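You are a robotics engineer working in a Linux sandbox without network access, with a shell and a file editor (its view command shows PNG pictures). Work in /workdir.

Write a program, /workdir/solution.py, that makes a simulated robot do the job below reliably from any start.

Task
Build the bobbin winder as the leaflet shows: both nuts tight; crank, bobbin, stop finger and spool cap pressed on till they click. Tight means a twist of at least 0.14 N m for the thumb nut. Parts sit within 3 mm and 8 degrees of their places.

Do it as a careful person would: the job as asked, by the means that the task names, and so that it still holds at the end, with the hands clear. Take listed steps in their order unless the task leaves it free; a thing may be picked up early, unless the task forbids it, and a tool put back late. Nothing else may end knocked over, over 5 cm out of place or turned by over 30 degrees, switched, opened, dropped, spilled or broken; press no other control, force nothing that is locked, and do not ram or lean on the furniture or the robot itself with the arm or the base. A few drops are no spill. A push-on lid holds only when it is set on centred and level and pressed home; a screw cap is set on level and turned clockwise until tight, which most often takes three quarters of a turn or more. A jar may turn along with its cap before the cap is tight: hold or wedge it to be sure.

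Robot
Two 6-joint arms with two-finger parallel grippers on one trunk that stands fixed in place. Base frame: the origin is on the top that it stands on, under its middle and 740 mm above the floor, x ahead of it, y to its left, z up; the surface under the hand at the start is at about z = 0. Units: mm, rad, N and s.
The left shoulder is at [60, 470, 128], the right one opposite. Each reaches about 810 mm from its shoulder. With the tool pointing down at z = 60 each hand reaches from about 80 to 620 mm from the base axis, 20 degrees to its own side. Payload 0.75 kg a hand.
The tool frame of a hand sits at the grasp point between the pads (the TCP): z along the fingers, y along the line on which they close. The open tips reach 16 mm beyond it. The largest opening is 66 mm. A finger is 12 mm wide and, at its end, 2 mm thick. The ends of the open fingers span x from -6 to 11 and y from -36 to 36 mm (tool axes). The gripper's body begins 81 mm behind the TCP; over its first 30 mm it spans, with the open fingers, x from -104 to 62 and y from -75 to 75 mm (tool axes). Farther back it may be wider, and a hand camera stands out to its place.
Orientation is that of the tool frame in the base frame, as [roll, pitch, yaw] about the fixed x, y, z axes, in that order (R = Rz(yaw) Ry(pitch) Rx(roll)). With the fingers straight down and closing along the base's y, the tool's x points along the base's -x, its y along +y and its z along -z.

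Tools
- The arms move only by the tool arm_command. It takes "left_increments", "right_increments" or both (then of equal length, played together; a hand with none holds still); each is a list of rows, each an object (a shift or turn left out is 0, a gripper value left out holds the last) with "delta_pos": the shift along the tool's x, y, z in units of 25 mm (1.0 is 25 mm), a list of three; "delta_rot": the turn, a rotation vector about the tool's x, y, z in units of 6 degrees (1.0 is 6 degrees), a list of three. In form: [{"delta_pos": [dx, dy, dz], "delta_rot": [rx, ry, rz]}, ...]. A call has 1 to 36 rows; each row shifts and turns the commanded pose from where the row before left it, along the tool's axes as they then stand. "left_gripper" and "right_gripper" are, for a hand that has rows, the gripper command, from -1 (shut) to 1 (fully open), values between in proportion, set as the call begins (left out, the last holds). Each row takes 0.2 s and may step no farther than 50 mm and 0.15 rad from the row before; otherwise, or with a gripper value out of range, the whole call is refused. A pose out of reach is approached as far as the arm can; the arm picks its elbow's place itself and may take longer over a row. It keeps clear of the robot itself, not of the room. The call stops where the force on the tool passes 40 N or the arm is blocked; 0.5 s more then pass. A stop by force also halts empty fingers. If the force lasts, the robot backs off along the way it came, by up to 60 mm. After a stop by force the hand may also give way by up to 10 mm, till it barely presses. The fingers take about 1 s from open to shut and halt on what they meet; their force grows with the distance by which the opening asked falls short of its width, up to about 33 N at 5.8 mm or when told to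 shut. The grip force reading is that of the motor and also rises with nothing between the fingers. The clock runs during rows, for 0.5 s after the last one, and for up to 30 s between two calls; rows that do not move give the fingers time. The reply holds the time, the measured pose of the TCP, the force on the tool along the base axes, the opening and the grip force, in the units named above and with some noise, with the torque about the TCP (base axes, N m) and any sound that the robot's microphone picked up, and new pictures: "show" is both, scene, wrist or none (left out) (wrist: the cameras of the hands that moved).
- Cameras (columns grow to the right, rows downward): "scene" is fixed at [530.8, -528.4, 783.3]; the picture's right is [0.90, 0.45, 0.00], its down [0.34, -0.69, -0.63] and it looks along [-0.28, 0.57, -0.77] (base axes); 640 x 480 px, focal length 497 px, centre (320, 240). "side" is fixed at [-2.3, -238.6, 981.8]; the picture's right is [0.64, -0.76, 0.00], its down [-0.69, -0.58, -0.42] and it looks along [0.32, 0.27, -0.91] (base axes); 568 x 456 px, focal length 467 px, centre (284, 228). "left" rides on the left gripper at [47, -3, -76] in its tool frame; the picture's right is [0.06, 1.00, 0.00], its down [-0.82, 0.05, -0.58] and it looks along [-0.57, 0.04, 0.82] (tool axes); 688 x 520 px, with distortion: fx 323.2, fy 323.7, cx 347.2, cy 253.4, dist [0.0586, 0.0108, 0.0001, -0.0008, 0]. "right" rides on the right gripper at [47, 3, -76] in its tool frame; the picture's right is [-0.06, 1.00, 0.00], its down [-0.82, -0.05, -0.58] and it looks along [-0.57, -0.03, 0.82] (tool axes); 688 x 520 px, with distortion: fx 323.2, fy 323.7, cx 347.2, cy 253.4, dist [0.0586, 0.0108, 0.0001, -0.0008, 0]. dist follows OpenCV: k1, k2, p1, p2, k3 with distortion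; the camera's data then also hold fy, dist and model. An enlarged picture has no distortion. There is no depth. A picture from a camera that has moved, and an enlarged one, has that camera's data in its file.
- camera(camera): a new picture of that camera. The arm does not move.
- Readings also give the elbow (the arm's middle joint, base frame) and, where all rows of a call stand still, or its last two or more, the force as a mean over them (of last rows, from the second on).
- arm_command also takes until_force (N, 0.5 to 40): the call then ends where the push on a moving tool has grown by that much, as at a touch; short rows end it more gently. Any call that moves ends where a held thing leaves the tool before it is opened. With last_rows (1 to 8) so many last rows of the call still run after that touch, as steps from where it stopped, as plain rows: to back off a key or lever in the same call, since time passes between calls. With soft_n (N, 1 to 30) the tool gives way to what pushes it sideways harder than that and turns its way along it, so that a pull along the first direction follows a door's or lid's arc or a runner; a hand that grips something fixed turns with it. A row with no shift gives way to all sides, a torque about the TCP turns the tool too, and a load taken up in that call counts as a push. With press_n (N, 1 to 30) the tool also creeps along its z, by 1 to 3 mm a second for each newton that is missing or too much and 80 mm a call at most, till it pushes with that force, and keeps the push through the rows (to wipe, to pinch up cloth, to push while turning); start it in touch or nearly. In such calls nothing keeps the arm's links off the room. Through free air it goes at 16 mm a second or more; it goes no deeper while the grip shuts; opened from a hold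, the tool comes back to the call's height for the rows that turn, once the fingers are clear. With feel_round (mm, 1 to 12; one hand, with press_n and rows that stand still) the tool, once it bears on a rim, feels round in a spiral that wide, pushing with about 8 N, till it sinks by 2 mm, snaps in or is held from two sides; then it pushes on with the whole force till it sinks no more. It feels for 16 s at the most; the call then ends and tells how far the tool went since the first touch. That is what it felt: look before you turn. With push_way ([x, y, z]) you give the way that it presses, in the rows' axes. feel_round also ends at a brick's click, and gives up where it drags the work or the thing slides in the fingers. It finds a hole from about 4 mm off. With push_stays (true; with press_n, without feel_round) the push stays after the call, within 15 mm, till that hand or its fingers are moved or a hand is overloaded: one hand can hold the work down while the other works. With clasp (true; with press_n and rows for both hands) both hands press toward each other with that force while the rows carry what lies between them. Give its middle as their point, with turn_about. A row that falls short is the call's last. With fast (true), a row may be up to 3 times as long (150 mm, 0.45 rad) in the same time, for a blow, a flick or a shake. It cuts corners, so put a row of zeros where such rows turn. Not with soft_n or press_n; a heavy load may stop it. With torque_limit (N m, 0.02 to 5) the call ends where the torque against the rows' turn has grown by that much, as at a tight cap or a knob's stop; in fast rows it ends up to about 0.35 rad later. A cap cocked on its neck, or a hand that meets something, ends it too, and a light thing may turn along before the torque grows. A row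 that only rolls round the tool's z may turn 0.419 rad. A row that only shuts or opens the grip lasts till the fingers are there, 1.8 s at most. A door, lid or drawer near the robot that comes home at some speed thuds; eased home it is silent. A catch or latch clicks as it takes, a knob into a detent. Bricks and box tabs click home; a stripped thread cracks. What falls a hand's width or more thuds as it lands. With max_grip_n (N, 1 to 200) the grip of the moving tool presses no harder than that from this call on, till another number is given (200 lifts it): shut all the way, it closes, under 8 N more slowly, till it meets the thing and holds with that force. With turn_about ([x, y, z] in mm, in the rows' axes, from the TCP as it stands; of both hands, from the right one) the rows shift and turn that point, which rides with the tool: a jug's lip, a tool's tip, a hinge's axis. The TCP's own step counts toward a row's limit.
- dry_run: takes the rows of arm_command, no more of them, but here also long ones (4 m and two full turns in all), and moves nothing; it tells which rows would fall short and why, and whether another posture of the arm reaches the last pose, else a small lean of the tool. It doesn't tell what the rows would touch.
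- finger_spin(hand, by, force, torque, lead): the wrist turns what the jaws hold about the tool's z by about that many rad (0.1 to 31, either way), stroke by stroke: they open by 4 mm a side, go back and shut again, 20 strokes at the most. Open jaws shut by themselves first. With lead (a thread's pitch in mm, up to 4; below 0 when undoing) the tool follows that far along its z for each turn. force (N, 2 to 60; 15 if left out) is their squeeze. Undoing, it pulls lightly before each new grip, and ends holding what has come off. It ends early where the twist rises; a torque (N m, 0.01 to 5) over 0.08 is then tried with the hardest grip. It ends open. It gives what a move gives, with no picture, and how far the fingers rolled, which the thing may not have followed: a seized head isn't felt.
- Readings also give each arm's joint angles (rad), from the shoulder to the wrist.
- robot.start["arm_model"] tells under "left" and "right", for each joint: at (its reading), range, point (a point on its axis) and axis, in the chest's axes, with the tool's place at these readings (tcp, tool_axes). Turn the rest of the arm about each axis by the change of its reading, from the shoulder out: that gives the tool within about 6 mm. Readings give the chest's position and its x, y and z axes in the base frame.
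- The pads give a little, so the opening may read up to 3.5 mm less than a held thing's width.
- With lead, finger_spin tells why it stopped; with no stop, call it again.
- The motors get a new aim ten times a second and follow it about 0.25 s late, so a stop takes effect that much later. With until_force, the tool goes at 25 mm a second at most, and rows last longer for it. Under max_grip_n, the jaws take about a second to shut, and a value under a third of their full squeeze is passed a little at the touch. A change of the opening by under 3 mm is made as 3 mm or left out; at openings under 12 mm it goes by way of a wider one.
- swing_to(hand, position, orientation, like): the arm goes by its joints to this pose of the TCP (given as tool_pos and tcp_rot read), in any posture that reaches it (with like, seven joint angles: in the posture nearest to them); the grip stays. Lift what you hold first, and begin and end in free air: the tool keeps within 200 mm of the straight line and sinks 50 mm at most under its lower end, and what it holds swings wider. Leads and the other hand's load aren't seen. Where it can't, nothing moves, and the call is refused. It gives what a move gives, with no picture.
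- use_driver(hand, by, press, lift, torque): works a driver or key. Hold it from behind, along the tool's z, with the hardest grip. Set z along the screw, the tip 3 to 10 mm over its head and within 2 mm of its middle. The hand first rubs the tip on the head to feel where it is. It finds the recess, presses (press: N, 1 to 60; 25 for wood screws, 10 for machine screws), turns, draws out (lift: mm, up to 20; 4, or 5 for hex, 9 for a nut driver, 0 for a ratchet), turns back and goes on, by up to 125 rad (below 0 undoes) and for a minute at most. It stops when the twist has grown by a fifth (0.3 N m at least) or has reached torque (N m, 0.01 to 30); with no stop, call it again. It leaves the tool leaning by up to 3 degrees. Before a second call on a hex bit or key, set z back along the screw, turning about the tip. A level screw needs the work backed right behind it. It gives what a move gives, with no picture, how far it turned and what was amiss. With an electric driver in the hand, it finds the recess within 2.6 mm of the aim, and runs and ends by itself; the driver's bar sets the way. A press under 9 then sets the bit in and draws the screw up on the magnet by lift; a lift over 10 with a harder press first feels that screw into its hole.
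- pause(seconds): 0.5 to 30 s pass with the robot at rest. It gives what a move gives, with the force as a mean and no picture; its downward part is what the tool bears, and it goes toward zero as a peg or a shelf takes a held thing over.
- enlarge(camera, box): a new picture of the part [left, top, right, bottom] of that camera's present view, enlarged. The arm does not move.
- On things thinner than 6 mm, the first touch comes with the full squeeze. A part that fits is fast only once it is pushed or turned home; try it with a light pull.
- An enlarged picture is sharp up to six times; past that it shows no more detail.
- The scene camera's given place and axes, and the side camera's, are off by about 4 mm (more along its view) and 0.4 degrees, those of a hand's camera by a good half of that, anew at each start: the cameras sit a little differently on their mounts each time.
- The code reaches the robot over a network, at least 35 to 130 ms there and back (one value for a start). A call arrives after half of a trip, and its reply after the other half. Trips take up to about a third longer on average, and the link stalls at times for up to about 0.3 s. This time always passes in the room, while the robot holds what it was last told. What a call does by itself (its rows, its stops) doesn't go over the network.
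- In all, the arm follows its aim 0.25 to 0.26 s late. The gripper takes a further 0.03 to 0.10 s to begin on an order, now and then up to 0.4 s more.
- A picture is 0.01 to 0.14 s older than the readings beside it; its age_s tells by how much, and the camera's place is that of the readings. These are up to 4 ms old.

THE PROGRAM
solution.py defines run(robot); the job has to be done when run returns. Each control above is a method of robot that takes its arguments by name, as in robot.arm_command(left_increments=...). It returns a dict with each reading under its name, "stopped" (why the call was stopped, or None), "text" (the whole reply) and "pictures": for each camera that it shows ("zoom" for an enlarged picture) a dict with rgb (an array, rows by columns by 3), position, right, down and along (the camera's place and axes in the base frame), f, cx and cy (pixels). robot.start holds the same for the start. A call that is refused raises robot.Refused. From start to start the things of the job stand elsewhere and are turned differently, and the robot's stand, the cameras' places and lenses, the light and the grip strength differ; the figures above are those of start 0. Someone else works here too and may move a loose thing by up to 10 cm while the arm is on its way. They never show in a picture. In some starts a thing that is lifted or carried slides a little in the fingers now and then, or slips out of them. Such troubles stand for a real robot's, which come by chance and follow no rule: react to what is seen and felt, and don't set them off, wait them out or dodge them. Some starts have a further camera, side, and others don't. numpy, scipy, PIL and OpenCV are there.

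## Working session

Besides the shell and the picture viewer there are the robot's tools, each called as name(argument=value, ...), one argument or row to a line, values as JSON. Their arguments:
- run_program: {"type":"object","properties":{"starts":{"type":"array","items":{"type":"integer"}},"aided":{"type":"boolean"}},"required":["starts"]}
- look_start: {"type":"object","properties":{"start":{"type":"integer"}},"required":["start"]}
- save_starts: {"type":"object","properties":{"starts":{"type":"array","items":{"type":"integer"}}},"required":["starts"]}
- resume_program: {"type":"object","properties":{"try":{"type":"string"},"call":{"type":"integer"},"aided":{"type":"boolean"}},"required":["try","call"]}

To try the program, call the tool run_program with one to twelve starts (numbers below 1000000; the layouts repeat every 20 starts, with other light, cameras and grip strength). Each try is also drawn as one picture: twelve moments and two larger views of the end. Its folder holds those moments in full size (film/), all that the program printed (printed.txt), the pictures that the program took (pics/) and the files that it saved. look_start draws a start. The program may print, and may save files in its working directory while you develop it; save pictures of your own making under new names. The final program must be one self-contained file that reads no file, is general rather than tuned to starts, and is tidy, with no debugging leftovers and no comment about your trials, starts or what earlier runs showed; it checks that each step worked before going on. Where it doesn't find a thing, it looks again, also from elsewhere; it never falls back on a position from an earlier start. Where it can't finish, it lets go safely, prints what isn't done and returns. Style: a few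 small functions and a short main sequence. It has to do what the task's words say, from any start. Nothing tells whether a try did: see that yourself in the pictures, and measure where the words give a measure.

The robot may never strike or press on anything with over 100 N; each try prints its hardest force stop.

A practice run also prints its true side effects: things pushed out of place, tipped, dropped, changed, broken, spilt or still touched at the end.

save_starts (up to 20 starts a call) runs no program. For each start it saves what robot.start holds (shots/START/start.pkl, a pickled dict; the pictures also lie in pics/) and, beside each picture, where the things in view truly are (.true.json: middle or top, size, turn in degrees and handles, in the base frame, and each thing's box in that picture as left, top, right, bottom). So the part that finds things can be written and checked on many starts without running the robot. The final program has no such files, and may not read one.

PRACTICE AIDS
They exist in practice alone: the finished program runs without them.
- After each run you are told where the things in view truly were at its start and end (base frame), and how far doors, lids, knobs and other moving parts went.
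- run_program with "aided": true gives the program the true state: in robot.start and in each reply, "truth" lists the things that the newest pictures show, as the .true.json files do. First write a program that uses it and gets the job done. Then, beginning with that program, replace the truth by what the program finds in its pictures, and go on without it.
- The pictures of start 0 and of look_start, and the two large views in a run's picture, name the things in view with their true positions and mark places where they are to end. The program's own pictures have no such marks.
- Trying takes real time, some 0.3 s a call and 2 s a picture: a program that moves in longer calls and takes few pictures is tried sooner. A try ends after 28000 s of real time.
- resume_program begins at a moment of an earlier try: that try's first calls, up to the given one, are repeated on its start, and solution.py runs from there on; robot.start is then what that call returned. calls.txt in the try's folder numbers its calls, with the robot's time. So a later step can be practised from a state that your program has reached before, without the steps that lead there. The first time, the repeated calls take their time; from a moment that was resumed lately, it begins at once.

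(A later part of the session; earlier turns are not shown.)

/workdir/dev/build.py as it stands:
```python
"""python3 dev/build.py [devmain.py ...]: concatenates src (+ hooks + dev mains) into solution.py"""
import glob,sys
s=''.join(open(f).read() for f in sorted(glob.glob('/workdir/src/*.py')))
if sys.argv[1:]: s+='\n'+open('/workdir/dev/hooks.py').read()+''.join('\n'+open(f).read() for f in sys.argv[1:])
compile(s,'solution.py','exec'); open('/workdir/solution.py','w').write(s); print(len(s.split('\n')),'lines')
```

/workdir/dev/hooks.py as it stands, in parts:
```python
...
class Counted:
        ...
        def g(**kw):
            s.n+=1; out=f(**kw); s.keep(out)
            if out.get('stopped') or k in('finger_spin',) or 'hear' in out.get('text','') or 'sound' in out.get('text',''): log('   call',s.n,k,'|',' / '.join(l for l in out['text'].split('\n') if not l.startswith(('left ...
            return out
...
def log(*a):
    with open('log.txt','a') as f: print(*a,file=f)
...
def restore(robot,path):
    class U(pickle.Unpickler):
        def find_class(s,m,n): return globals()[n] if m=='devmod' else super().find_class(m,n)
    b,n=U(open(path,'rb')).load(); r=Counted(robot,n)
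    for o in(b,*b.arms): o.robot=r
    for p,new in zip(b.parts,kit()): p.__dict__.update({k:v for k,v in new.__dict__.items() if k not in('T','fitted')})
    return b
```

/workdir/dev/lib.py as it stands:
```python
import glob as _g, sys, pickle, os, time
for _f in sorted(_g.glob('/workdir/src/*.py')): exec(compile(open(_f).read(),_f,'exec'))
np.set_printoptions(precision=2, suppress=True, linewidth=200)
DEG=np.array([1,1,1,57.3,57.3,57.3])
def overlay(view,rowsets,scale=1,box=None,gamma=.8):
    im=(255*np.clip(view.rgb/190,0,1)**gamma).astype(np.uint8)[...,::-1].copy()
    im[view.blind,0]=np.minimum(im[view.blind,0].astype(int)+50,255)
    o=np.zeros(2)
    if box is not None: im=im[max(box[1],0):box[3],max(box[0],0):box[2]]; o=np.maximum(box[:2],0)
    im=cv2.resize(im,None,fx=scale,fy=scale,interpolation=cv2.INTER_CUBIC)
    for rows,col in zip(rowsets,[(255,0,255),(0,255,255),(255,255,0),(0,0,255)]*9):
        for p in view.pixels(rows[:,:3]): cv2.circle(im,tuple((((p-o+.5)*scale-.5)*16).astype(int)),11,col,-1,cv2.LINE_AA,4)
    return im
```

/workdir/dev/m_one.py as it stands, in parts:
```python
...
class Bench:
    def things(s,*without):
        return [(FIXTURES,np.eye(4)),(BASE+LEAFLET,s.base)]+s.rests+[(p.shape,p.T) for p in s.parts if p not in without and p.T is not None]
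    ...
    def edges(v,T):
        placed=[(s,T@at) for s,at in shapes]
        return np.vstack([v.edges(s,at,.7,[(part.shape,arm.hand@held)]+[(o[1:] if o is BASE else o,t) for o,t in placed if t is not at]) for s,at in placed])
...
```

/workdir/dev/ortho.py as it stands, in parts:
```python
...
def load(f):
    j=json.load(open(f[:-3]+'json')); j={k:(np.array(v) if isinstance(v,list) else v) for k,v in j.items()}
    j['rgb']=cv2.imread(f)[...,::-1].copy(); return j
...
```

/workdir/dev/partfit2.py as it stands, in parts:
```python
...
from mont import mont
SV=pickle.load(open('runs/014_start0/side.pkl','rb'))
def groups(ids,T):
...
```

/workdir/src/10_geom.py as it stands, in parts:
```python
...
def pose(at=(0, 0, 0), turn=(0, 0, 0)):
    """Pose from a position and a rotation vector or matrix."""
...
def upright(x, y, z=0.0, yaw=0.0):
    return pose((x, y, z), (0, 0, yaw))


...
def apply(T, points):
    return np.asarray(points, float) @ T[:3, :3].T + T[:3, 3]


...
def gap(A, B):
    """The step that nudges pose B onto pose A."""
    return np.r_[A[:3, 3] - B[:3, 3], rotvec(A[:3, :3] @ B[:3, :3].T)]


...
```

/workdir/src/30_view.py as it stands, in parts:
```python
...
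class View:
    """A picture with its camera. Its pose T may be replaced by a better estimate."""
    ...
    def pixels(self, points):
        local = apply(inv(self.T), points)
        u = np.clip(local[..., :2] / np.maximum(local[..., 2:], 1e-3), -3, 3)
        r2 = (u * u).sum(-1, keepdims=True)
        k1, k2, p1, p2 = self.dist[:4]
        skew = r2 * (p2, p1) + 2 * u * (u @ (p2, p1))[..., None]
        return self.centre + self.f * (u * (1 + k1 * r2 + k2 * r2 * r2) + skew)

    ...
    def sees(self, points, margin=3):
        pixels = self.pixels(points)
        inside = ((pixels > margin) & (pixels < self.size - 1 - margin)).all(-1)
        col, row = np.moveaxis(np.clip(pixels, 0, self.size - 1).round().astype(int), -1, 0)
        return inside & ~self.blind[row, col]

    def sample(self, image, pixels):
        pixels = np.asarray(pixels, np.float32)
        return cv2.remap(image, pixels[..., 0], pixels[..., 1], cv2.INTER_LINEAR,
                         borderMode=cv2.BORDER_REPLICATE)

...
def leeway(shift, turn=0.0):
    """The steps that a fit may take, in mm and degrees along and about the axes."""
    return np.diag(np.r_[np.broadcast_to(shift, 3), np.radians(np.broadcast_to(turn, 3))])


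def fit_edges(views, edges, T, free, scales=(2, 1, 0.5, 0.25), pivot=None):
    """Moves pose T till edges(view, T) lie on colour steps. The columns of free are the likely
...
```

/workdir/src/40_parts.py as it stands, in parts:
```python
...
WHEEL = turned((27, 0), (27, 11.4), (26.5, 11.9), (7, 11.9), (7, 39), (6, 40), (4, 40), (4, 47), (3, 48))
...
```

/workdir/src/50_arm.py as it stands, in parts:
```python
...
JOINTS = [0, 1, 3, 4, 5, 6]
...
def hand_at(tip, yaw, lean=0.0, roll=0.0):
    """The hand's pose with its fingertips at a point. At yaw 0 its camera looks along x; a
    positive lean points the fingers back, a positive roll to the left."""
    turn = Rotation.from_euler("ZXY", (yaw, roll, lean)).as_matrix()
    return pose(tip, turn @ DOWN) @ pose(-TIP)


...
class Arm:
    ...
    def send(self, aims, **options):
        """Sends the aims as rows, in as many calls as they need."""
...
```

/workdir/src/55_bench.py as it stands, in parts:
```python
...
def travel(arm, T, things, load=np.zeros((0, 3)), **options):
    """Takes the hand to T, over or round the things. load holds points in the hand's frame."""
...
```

```bash
cd /workdir && cat runs/017*/log.txt | cut -c1-220
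```

```text
left trim [[-1.38  2.68 -3.65 -1.01  2.93 -3.12]
 [ 2.91  5.05  1.15 -0.79  1.07  4.16]]
trim [[-1.4   1.52 -3.72  2.41  0.92 -4.32]
 [ 2.9   4.66  0.93  0.35  0.4   0.57]] lag [-4.4   3.52 -5.72 -1.09 -2.08 -7.82] [ 5.9  45.8  12.93  3.85  4.4   4.07]
big+1 read-aim [-3.83  4.48 -1.39 -0.25 -1.57 -2.29] read [50.57 51.73 35.82 48.56 51.86 46.05]
big-1 read-aim [ 1.49 43.46 10.81  2.85  6.34  4.39] read [-44.11  -9.29 -51.98 -48.33 -40.24 -47.28]
big+1 read-aim [-5.21  3.62 -3.   -0.26  0.05 -3.51] read [49.2  50.87 34.21 48.55 53.47 44.82]
big-1 read-aim [ 1.83 43.82 11.52  2.57  5.26  6.76] read [-43.76  -8.93 -51.27 -48.61 -41.32 -44.91]
synced+1 read-aim [-3.45  3.35  6.13 -2.66 -5.39 -1.96] read [50.96 50.6  43.34 46.15 48.04 46.38]
synced-1 read-aim [ 3.5  45.45 11.37  0.62  4.21  4.77] read [-42.09  -7.3  -51.42 -50.57 -42.37 -46.9 ]
synced+1 read-aim [-3.39  2.31  4.41 -1.66 -9.3  -4.51] read [51.02 49.56 41.62 47.15 44.13 43.82]
synced-1 read-aim [ 2.91 47.01 10.47 -0.37  6.43  6.26] read [-42.69  -5.74 -52.31 -51.56 -40.15 -45.41]
creep+ read-aim [-0.1  47.46  5.98 -0.18  4.89  2.99] read [-43.69  -5.29 -56.81 -49.36 -39.69 -46.68]
creep+ read-aim [-1.79 47.96  3.11 -2.21  5.25  1.3 ] read [-43.38  -4.79 -59.67 -49.4  -37.33 -46.36]
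creep+ read-aim [-1.22 45.5   6.18 -4.96  0.46  2.05] read [-40.81  -7.25 -56.61 -50.14 -40.12 -43.61]
creep+ read-aim [-0.87 45.88  4.52 -7.24 -0.26  2.44] read [-38.46  -6.87 -58.27 -50.43 -38.84 -41.23]
creep+ read-aim [-2.35 46.08  2.82  0.69  4.06  1.13] read [-37.95  -6.66 -59.97 -40.5  -32.52 -40.53]
creep+ read-aim [-4.31 44.61  4.16 -0.78  0.26 -0.87] read [-37.9   -8.14 -58.63 -39.96 -34.31 -40.54]
creep+ read-aim [-2.41 45.56  0.2  -3.25  1.23  1.11] read [-34.01  -7.19 -62.59 -40.43 -31.35 -36.56]
creep+ read-aim [-2.45 43.59  3.24 -5.48 -1.86  1.09] read [-32.04  -9.16 -59.55 -40.66 -32.43 -34.58]
creep+ read-aim [-1.92 42.5   3.77 -7.78 -3.32  1.66] read [-29.51 -10.25 -59.02 -40.97 -31.9  -32.01]
creep+ read-aim [-3.57 41.57  4.73  0.51 -4.73 -1.75] read [-29.16 -11.18 -58.06 -30.68 -31.3  -33.41]
creep+ read-aim [-3.72 42.04  2.75 -0.65  6.41 -2.12] read [-27.32 -10.71 -60.03 -29.83 -18.17 -31.78]
creep+ read-aim [-3.62 42.22  1.43 -2.87  5.5  -1.97] read [-25.22 -10.52 -61.36 -30.06 -17.08 -29.64]
creep+ read-aim [-2.3  40.74  4.44 -4.72 -0.03 -0.71] read [-21.89 -12.01 -58.35 -29.9  -20.61 -26.37]
creep+ read-aim [-2.37 39.3   6.7   1.4  -2.84 -0.14] read [-19.96 -13.45 -56.09 -21.79 -21.42 -23.8 ]
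creep+ read-aim [-3.51 39.98  6.73  0.77 -3.15 -1.52] read [-19.1  -12.77 -56.05 -20.42 -19.72 -23.19]
creep+ read-aim [-2.97 39.04  8.01 -1.5  -5.55 -0.97] read [-16.56 -13.71 -54.78 -20.68 -20.13 -20.63]
creep- read-aim [-0.91 38.04  9.04  0.5  -3.59  1.1 ] read [-16.5  -14.71 -53.74 -20.69 -20.17 -20.57]
creep- read-aim [ 0.71 38.54  7.05  3.99  2.34  2.54] read [-16.88 -14.21 -55.74 -19.19 -16.24 -21.13]
creep- read-aim [ 1.89 37.93  5.74  0.98  5.01  4.57] read [-17.7  -14.82 -57.05 -24.2  -15.57 -21.1 ]
creep- read-aim [ 2.9  38.74  4.03  1.33  7.49  3.87] read [-18.7  -14.01 -58.76 -25.85 -15.09 -23.8 ]
creep- read-aim [ 0.92 37.35  3.01  4.76  8.12  1.76] read [-22.67 -15.4  -59.78 -24.43 -16.45 -27.91]
creep- read-aim [ 2.28 38.68  0.33  0.96  6.86  2.11] read [-23.31 -14.07 -62.46 -30.22 -19.71 -29.56]
creep- read-aim [ 2.12 37.64  1.28  1.77  6.56  2.18] read [-25.48 -15.11 -61.51 -31.42 -22.02 -31.49]
creep- read-aim [ 0.47 38.09  0.83  4.19  8.62  0.48] read [-29.13 -14.65 -61.96 -30.99 -21.96 -35.19]
creep- read-aim [ 1.89 36.82  1.83 -0.19 -0.11  3.13] read [-29.7  -15.93 -60.96 -37.38 -32.69 -34.53]
creep- read-aim [ 1.22 35.67  4.44  2.15  0.46  2.41] read [-32.37 -17.08 -58.35 -37.03 -34.12 -37.26]
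creep- read-aim [ 1.76 35.61  4.59  1.4   1.6   3.44] read [-33.83 -17.14 -58.19 -39.79 -34.97 -38.23]
creep- read-aim [ 2.21 36.24  2.18  3.59  5.4   3.89] read [-35.38 -16.51 -60.6  -39.59 -33.18 -39.78]
creep- read-aim [ 2.18 33.94  6.17  1.94  4.68  4.51] read [-37.41 -18.81 -56.62 -43.25 -35.9  -41.16]
creep- read-aim [ 2.65 34.63  3.34  3.16  8.56  5.13] read [-38.95 -18.12 -59.44 -44.03 -34.02 -42.53]
creep- read-aim [ 2.53 35.45  5.65  2.72 -0.63  3.69] read [-41.06 -17.3  -57.13 -46.46 -45.21 -45.98]
creep- read-aim [ 2.02 33.43  9.29  4.5  -2.44  4.3 ] read [-43.57 -19.32 -53.5  -46.69 -49.02 -47.37]
right trim [[-0.4  -2.58 -3.22 -3.16  0.09 -3.03]
 [ 1.68  6.21  8.35  1.36  4.98  2.86]]
trim [[ 0.15 -2.35 -3.27  1.01 -0.95 -3.4 ]
 [ 1.86  6.29  8.19  2.75  4.63  1.76]] lag [-2.85 -0.35 -5.27 -2.49 -3.95 -6.9 ] [ 4.86 44.37 20.19  6.25  8.63  5.26]
big+1 read-aim [-1.02 -0.01  3.09 -6.18 -4.98 -4.48] read [51.46 50.18 33.   43.53 49.67 40.99]
big-1 read-aim [ 1.8  44.41 11.57  1.83  8.97  1.25] read [-45.71  -5.39 -58.52 -48.46 -36.37 -53.28]
big+1 read-aim [-0.92  0.68  1.06 -3.9  -3.49 -2.65] read [51.56 50.88 30.97 45.8  51.16 42.82]
big-1 read-aim [ 3.53 44.32 13.18  1.96  5.47  5.93] read [-43.98  -5.48 -56.91 -48.33 -39.88 -48.6 ]
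synced+1 read-aim [-2.11  2.39 -1.   -3.24 -6.16 -2.31] read [50.37 52.58 28.92 46.46 48.5  43.16]
synced-1 read-aim [ 3.63 43.69 14.08  0.1   1.54  3.56] read [-43.89  -6.12 -56.01 -50.19 -43.81 -50.97]
synced+1 read-aim [-1.93  0.12  1.22 -2.11 -5.16 -0.21] read [50.55 50.31 31.13 47.6  49.49 45.26]
synced-1 read-aim [ 3.62 49.03  8.8   0.38  8.79  0.39] read [-43.89  -0.78 -61.28 -49.91 -36.56 -54.14]
creep+ read-aim [ 0.27 48.37  8.27  1.06  6.63 -3.59] read [-45.24  -1.44 -61.82 -47.24 -36.72 -56.12]
creep+ read-aim [-2.39 46.82  8.17 -0.22  4.38 -7.37] read [-45.9   -2.99 -61.92 -46.51 -36.97 -57.9 ]
creep+ read-aim [-2.2  44.72  9.31 -3.84  0.84 -6.75] read [-43.72  -5.09 -60.78 -48.13 -38.51 -55.29]
creep+ read-aim [-2.56 44.93  7.64 -0.52  0.83 -0.46] read [-42.08  -4.88 -62.45 -42.81 -36.52 -46.99]
creep+ read-aim [-3.28 45.06  4.6  -2.93  3.69 -4.03] read [-40.79  -4.74 -65.49 -43.22 -31.66 -48.56]
creep+ read-aim [-0.19 43.67  5.6  -3.95  0.32 -0.18] read [-35.7   -6.14 -64.49 -42.25 -33.03 -42.71]
creep+ read-aim [-1.99 43.37  5.07 -5.97 -0.86 -1.97] read [-35.51  -6.44 -65.02 -42.27 -32.2  -42.5 ]
creep+ read-aim [-3.32 42.72  6.3  -1.62  0.33 -2.87] read [-34.83  -7.09 -63.79 -35.92 -29.01 -41.4 ]
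creep+ read-aim [-2.62 43.29  3.37 -3.88  0.63 -2.06] read [-32.13  -6.52 -66.71 -36.17 -26.72 -38.59]
creep+ read-aim [-1.85 41.74  5.11 -2.33  0.4  -3.15] read [-29.36  -8.07 -64.98 -32.62 -24.95 -37.68]
creep+ read-aim [-4.64 41.84  3.95 -1.38  0.23 -5.62] read [-30.16  -7.97 -66.14 -29.67 -23.12 -38.15]
creep+ read-aim [-2.24 41.21  4.62 -3.76 -1.94 -3.15] read [-25.76  -8.59 -65.47 -30.06 -23.29 -33.68]
creep+ read-aim [-4.22 40.65  4.67 -0.27 -4.07 -6.43] read [-25.74  -9.16 -65.42 -24.56 -23.41 -34.96]
creep+ read-aim [-2.93 39.79  5.29 -3.32  1.11 -5.8 ] read [-22.44 -10.02 -64.79 -25.61 -16.24 -32.33]
creep+ read-aim [-2.41 38.87  6.41 -5.52 -1.18 -5.25] read [-19.92 -10.93 -63.68 -25.81 -16.53 -29.78]
creep+ read-aim [-3.73 40.04  3.33 -1.53 -0.82 -5.9 ] read [-19.24  -9.77 -66.76 -19.83 -14.17 -28.43]
creep- read-aim [-2.15 38.61  5.07  2.02 -0.8  -4.72] read [-19.66 -11.2  -65.02 -18.28 -16.14 -29.25]
creep- read-aim [ 0.22 38.13  5.11  1.    0.86 -1.65] read [-19.3  -11.67 -64.97 -21.29 -16.48 -28.18]
creep- read-aim [ 1.48 39.07  1.82  2.52  7.18 -0.15] read [-20.03 -10.74 -68.27 -21.77 -12.16 -28.68]
creep- read-aim [ 1.28 39.28  1.15  4.7   9.73 -0.36] read [-22.24 -10.53 -68.94 -21.6  -11.62 -30.89]
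creep- read-aim [ 2.52 38.72  0.73 -0.5   8.83  0.52] read [-23.   -11.08 -69.36 -28.79 -14.52 -32.01]
creep- read-aim [ 2.36 37.7   1.68  1.51 10.9   2.36] read [-25.16 -12.11 -68.41 -28.78 -14.45 -32.17]
creep- read-aim [ 2.63 37.76  0.96  1.93 12.14  3.01] read [-26.89 -12.05 -69.12 -30.36 -15.21 -33.52]
creep- read-aim [ 2.17 36.38  2.3   1.85  0.21  1.01] read [-29.34 -13.43 -67.79 -32.44 -29.14 -37.52]
creep- read-aim [ 3.23 36.17  2.28  3.95  2.45  2.06] read [-30.29 -13.63 -67.8  -32.35 -28.9  -38.47]
creep- read-aim [ 2.79 36.23  2.86  3.03  3.04  2.33] read [-32.72 -13.57 -67.22 -35.26 -30.31 -40.2 ]
creep- read-aim [ 0.71 36.05  1.81  5.44  6.38  0.19] read [-36.81 -13.76 -68.28 -34.86 -28.97 -44.34]
creep- read-aim [ 2.26 35.98  0.92  5.49  8.82  2.25] read [-37.25 -13.83 -69.17 -36.8  -28.53 -44.28]
creep- read-aim [ 3.75 35.93  0.73  0.08  3.87  4.61] read [-37.76 -13.88 -69.36 -44.21 -35.48 -43.92]
creep- read-aim [ 2.53 35.96  0.83  1.77  3.56  5.49] read [-40.99 -13.85 -69.25 -44.52 -37.79 -45.04]
creep- read-aim [ 1.62 35.28  2.25  4.11  4.87  4.5 ] read [-43.9  -14.53 -67.84 -44.19 -38.48 -48.03]
creep- read-aim [ 1.3  34.71  2.98  4.94  4.28  4.52] read [-46.22 -15.09 -67.11 -45.35 -41.07 -50.01]
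```

```bash
cd /workdir && cat > dev/m_j.py <<'E'
def run(robot):
    b=restore(robot,'/workdir/runs/016_start0/cp_cal.pkl'); rng=np.random.default_rng(0); out=[]
    for arm in b.arms[1:]:
        T=hand_at((206,-20,90),-1.5*arm.sign)
        travel(arm,T,b.things()); s=arm.side
        q0=arm.read
        def raw(aims,tag,**o):
            arm.send(aims,**o); r=arm.reply; log(tag,'read',(arm.read-q0)*1000,'raw',(np.array(r[s+'_joint angles'])[JOINTS]-q0)*1000,r[s+'_tool_pos'],r[s+'_tcp_rot'])
        for k in range(8): raw([arm.aim],'still')
        for k in range(4):
            raw([arm.aim],'still',show='wrist'); p=arm.reply['pictures'][s]; log(*[list(p[k]) for k in('position','right','along')])
        a=arm.aim
        for k in range(16): a=a+np.array([1,0,0,1,1,1])*.002; raw([a],'creep+')
        log(arm.reply['text'])
E
python3 dev/build.py dev/m_one.py dev/m_j.py
```

```text
945 lines
```

resume_program(
  try="016_start0",
  call=34,
)

```text
start 0: the program ran to its end; ended at 101 s after 29 calls; force stops 0; side effects: none; picture: runs/018_start0/film.png
truly, at the start (base frame, mm): drive wheel middle [409.0, -213.0, 24.0], turned -56.0 degrees; idler hub middle [338.0, 364.0, 7.0], turned 83.0 degrees; rubber tyre middle [362.0, 229.0, 5.0], turned -157.0 degrees; spindle middle [430.0, 352.0, 23.0], turned 24.0 degrees; bridge plate middle [338.0, -53.0, 16.0], turned -100.0 degrees; spool pin middle [296.0, 150.0, 49.0], turned -89.0 degrees; felt pad middle [294.0, 254.0, 20.0], turned -89.0 degrees; thread spool middle [203.0, 394.0, 26.0], turned -97.0 degrees; thread guide middle [295.0, 202.0, 32.0], turned -89.0 degrees; thumb nut middle [481.0, -251.0, 7.0], turned 100.0 degrees; thumb nut middle [266.0, -340.0, 7.0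], turned 145.0 degrees; crank middle [185.0, -277.0, 8.0], turned 6.0 degrees; bobbin middle [325.0, 68.0, 6.0], turned 76.0 degrees; stop finger middle [277.0, -193.0, 6.0], turned -72.0 degrees; spool cap middle [59.0, -181.0, 6.0], turned -130.0 degrees; pin rest middle [295.0, 202.0, 13.0], turned -89.0 degrees
truly, at the end (base frame, mm): drive wheel middle [409.0, -213.0, 24.0], turned -56.0 degrees; idler hub middle [338.0, 364.0, 7.0], turned 83.0 degrees; rubber tyre middle [362.0, 229.0, 5.0], turned -157.0 degrees; spindle middle [430.0, 352.0, 23.0], turned 24.0 degrees; bridge plate middle [338.0, -53.0, 16.0], turned -100.0 degrees; spool pin middle [296.0, 150.0, 49.0], turned -89.0 degrees; felt pad middle [294.0, 254.0, 20.0], turned -89.0 degrees; thread spool middle [203.0, 394.0, 26.0], turned -97.0 degrees; thread guide middle [295.0, 202.0, 32.0], turned -89.0 degrees; thumb nut middle [481.0, -251.0, 7.0], turned 100.0 degrees; thumb nut middle [266.0, -340.0, 7.0], turned 145.0 degrees; crank middle [185.0, -277.0, 8.0], turned 6.0 degrees; bobbin middle [325.0, 68.0, 6.0], turned 76.0 degrees; stop finger middle [277.0, -193.0, 6.0], turned -72.0 degrees; spool cap middle [59.0, -181.0, 6.0], turned -130.0 degrees; winder base middle [220.0, -20.0, 29.0], turned -90.0 degrees
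```

```bash
cd /workdir && cat runs/018*/log.txt | cut -c1-260
```

```text
still read [ 0.31  3.87 -5.99  0.03  2.26 -2.58] raw [ 1.27  4.18 -6.16  0.09  1.84 -1.94] [201.7, -26.8, 108.9] [-3.096, 0.028, 1.646]
still read [ 0.37  4.21 -6.92  0.02  2.84 -2.5 ] raw [ 1.27  4.18 -7.16  0.09  3.84 -1.94] [201.7, -26.9, 109.0] [-3.096, 0.028, 1.646]
still read [ 0.61  4.48 -7.39  0.02  3.02 -2.24] raw [ 1.27  4.18 -7.16  0.09  3.84 -1.94] [201.6, -27.0, 109.0] [-3.096, 0.028, 1.646]
still read [ 0.67  4.88 -8.06  0.02  3.3  -2.17] raw [ 1.27  4.18 -7.16  0.09  3.84 -1.94] [201.6, -27.1, 109.0] [-3.096, 0.028, 1.646]
still read [ 0.72  5.22 -8.99  0.01  3.88 -2.08] raw [ 1.27  4.18 -9.16  0.09  3.84 -1.94] [201.6, -27.2, 109.1] [-3.096, 0.028, 1.646]
still read [ 0.78  5.61 -9.67  0.01  4.16 -2.01] raw [ 1.27  4.18 -9.16  0.09  3.84 -1.94] [201.6, -27.3, 109.1] [-3.096, 0.028, 1.646]
still read [  0.47   6.35 -10.26   0.01   4.04  -2.34] raw [ 1.27  6.18 -9.16  0.09  3.84 -1.94] [201.8, -27.4, 108.9] [-3.096, 0.028, 1.646]
still read [  0.65   6.23 -10.06   0.01   3.95  -2.15] raw [ 1.27  6.18 -9.16  0.09  3.84 -1.94] [201.7, -27.4, 108.9] [-3.096, 0.028, 1.646]
still read [  0.71   6.62 -10.74   0.01   4.23  -2.08] raw [ 1.27  6.18 -9.16  0.09  3.84 -1.94] [201.7, -27.5, 108.9] [-3.096, 0.028, 1.646]
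[np.float64(198.5), np.float64(21.9), np.float64(183.4)] [np.float64(0.9901), np.float64(0.1322), np.float64(-0.0461)] [np.float64(0.0421), np.float64(-0.5951), np.float64(-0.8026)]
still read [  0.75   7.1  -11.56   0.04   4.67  -4.02] raw [  1.27   6.18 -11.16   0.09   3.84  -1.94] [201.7, -27.6, 108.9] [-3.096, 0.028, 1.644]
[np.float64(198.5), np.float64(21.9), np.float64(183.4)] [np.float64(0.9901), np.float64(0.1321), np.float64(-0.0461)] [np.float64(0.042), np.float64(-0.5951), np.float64(-0.8026)]
still read [  0.75   7.15 -11.31   0.04   4.37  -4.04] raw [  1.27   6.18 -11.16   0.09   3.84  -1.94] [201.7, -27.6, 108.8] [-3.096, 0.028, 1.644]
[np.float64(198.5), np.float64(21.8), np.float64(183.4)] [np.float64(0.9902), np.float64(0.132), np.float64(-0.0461)] [np.float64(0.042), np.float64(-0.595), np.float64(-0.8026)]
still read [  0.99   7.42 -11.78   0.04   4.56  -3.78] raw [  1.27   6.18 -11.16   0.09   3.84  -1.94] [201.6, -27.7, 108.8] [-3.096, 0.028, 1.644]
[np.float64(198.5), np.float64(21.8), np.float64(183.4)] [np.float64(0.9902), np.float64(0.1319), np.float64(-0.0461)] [np.float64(0.0419), np.float64(-0.595), np.float64(-0.8027)]
creep+ read [  3.94   6.88 -10.86   0.02   4.12  -2.85] raw [  5.27   6.18 -11.16   0.09   3.84  -1.94] [200.1, -28.0, 108.8] [-3.096, 0.028, 1.642]
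creep+ read [  4.35   7.61 -12.03   4.01   9.57  -2.78] raw [  5.27   6.18 -11.16   3.09   8.84  -1.94] [198.9, -27.5, 108.8] [-3.091, 0.024, 1.642]
creep+ read [  6.     7.99 -12.33   4.01   9.52  -3.13] raw [  6.27   8.18 -11.16   3.09   8.84  -1.94] [198.1, -27.8, 108.7] [-3.091, 0.024, 1.64]
creep+ read [  8.62   8.29 -11.2    3.76   8.91  -0.51] raw [  8.27   8.18 -11.16   3.09   8.84   1.06] [196.8, -28.0, 108.2] [-3.091, 0.023, 1.64]
creep+ read [ 10.59   8.7  -12.05   9.49  15.63   2.01] raw [ 12.27   8.18 -11.16   8.09  13.84   1.06] [194.4, -27.5, 108.3] [-3.084, 0.018, 1.641]
creep+ read [ 13.12   8.03 -10.56   9.48  14.66   4.49] raw [ 13.27   8.18 -11.16   8.09  13.84   3.06] [193.1, -27.7, 108.2] [-3.084, 0.018, 1.641]
creep+ read [ 14.14   8.51 -10.89  13.52  19.    12.22] raw [ 13.27   8.18 -11.16  14.09  19.84  12.06] [191.6, -27.3, 108.1] [-3.079, 0.014, 1.648]
creep+ read [ 17.34   8.57 -11.35  13.09  21.08  16.61] raw [ 17.27   8.18 -11.16  14.09  19.84  15.06] [190.0, -27.4, 108.2] [-3.079, 0.012, 1.649]
creep+ read [19.81  8.26 -7.72 14.68 19.97 18.79] raw [20.27  8.18 -7.16 14.09 19.84 19.06] [188.3, -27.2, 107.3] [-3.077, 0.01, 1.649]
creep+ read [23.13  8.58 -3.5  16.3  17.58 21.74] raw [24.27  8.18 -4.16 15.09 17.84 22.06] [186.2, -27.2, 105.9] [-3.075, 0.008, 1.649]
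creep+ read [23.71  8.18 -2.76 17.49 16.43 22.09] raw [24.27  8.18 -4.16 17.09 17.84 22.06] [185.7, -27.4, 105.9] [-3.074, 0.009, 1.649]
creep+ read [23.69  8.31 -3.97 23.53 27.93 22.06] raw [24.27  8.18 -4.16 22.09 27.84 22.06] [184.0, -25.8, 106.3] [-3.066, 0.0, 1.649]
creep+ read [26.63  8.87 -6.61 23.56 29.79 25.14] raw [27.27  8.18 -7.16 22.09 29.84 26.06] [182.6, -26.4, 106.8] [-3.066, 0.0, 1.649]
creep+ read [29.57  9.77 -8.16 23.59 30.3  27.12] raw [31.27 10.18 -7.16 22.09 29.84 29.06] [181.2, -27.0, 106.8] [-3.066, 0.0, 1.648]
creep+ read [31.54  9.47 -7.27 24.61 29.75 28.93] raw [31.27 10.18 -7.16 24.09 29.84 29.06] [180.0, -27.2, 106.7] [-3.065, 0.0, 1.648]
creep+ read [33.21  9.06 -8.58 29.56 37.41 30.58] raw [33.27 10.18 -9.16 29.09 38.84 31.06] [177.9, -26.5, 107.4] [-3.059, -0.005, 1.648]
clock: 101.2
left_tool_pos: [177.9, -26.5, 107.4]
left_tcp_rot: [-3.059, -0.005, 1.648]
left_ft_force: [-2.8, 9.4, -2.2]
left_ft_torque: [-0.22, -0.11, -0.01]
left_width: 65.9
left_grasp_force: 0.1
left_joint angles: [1.306, 0.592, 0.0, 1.105, 0.08, 1.468, -0.197]
left_elbow: [116.9, 261.0, 344.1]
right_tool_pos: [289.7, -375.7, 188.7]
right_tcp_rot: [3.101, -0.033, 3.114]
right_ft_force: [1.2, 0.3, 0.0]
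right_ft_torque: [0.03, 0.0, -0.03]
right_width: 65.9
right_grasp_force: 0.0
right_joint angles: [0.349, -0.346, 0.0, 2.058, 0.051, 1.447, 0.37]
right_elbow: [17.0, -486.0, 430.1]
left joints allow a turn about the tool's z of: [2.793, -3.142]
chest position: [-0.2, -0.0, 128.1]
chest axes: [[1.0, 0.0, 0.0], [0.0, 1.0, 0.0], [0.0, 0.0, 1.0]]
```

```bash
cd /workdir && cat > dev/ringfit.py <<'E'
exec(open('/workdir/dev/lib.py').read())
D=pickle.load(open('runs/014_start0/side.pkl','rb'))
def mk(d):
    v=View.__new__(View); v.__dict__.update(d); v.rgb=v.rgb.astype(np.float32); return v
for n,t,d in D:
    if n!='drive wheel': continue
    v=mk(d); T=upright(*t['centre'][:2])
    best=max((fit_edges([v],lambda v,T:v.edges(WHEEL,T,.5),pose((dx,dy,0))@T,leeway(2,.2),(1.5,1,.5,.25,.12)) for dx in(-4,0,4) for dy in(-4,0,4)),key=lambda f:f.share)
    r=np.arange(19,29,.1); a=np.radians(np.arange(0,360,3)); P=apply(best.T,np.stack([np.outer(np.cos(a),r),np.outer(np.sin(a),r),np.full((120,100),11.9)],-1))
    ok=v.sees(P).all(1); c=np.median(v.sample(v.rgb,v.pixels(P))[ok],0); g=np.abs(np.diff(c[:,1]))
    print(gap(best.T,T)*DEG,best.share,[(round(r[i]+.05,2),int(g[i])) for i in range(1,98) if g[i]>4 and g[i]>=g[i-1] and g[i]>g[i+1]])
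E
python3 dev/ringfit.py
```

```text
[ 3.83  3.67 -0.08  0.45  0.46  0.  ] 0.8327686886227975 [(np.float64(20.85), 15), (np.float64(23.05), 23), (np.float64(26.55), 20), (np.float64(26.75), 10), (np.float64(27.35), 7), (np.float64(27.65), 4)]
[ 6.09  5.15  1.61  0.24 -0.53  0.  ] 0.8092116604676612 [(np.float64(20.95), 14), (np.float64(23.05), 22), (np.float64(26.55), 15), (np.float64(26.85), 23)]
[ 4.84  4.77 -0.78  0.3   0.35  0.  ] 0.7931512966795495 [(np.float64(20.95), 16), (np.float64(23.05), 16), (np.float64(26.55), 8), (np.float64(26.95), 20)]
```

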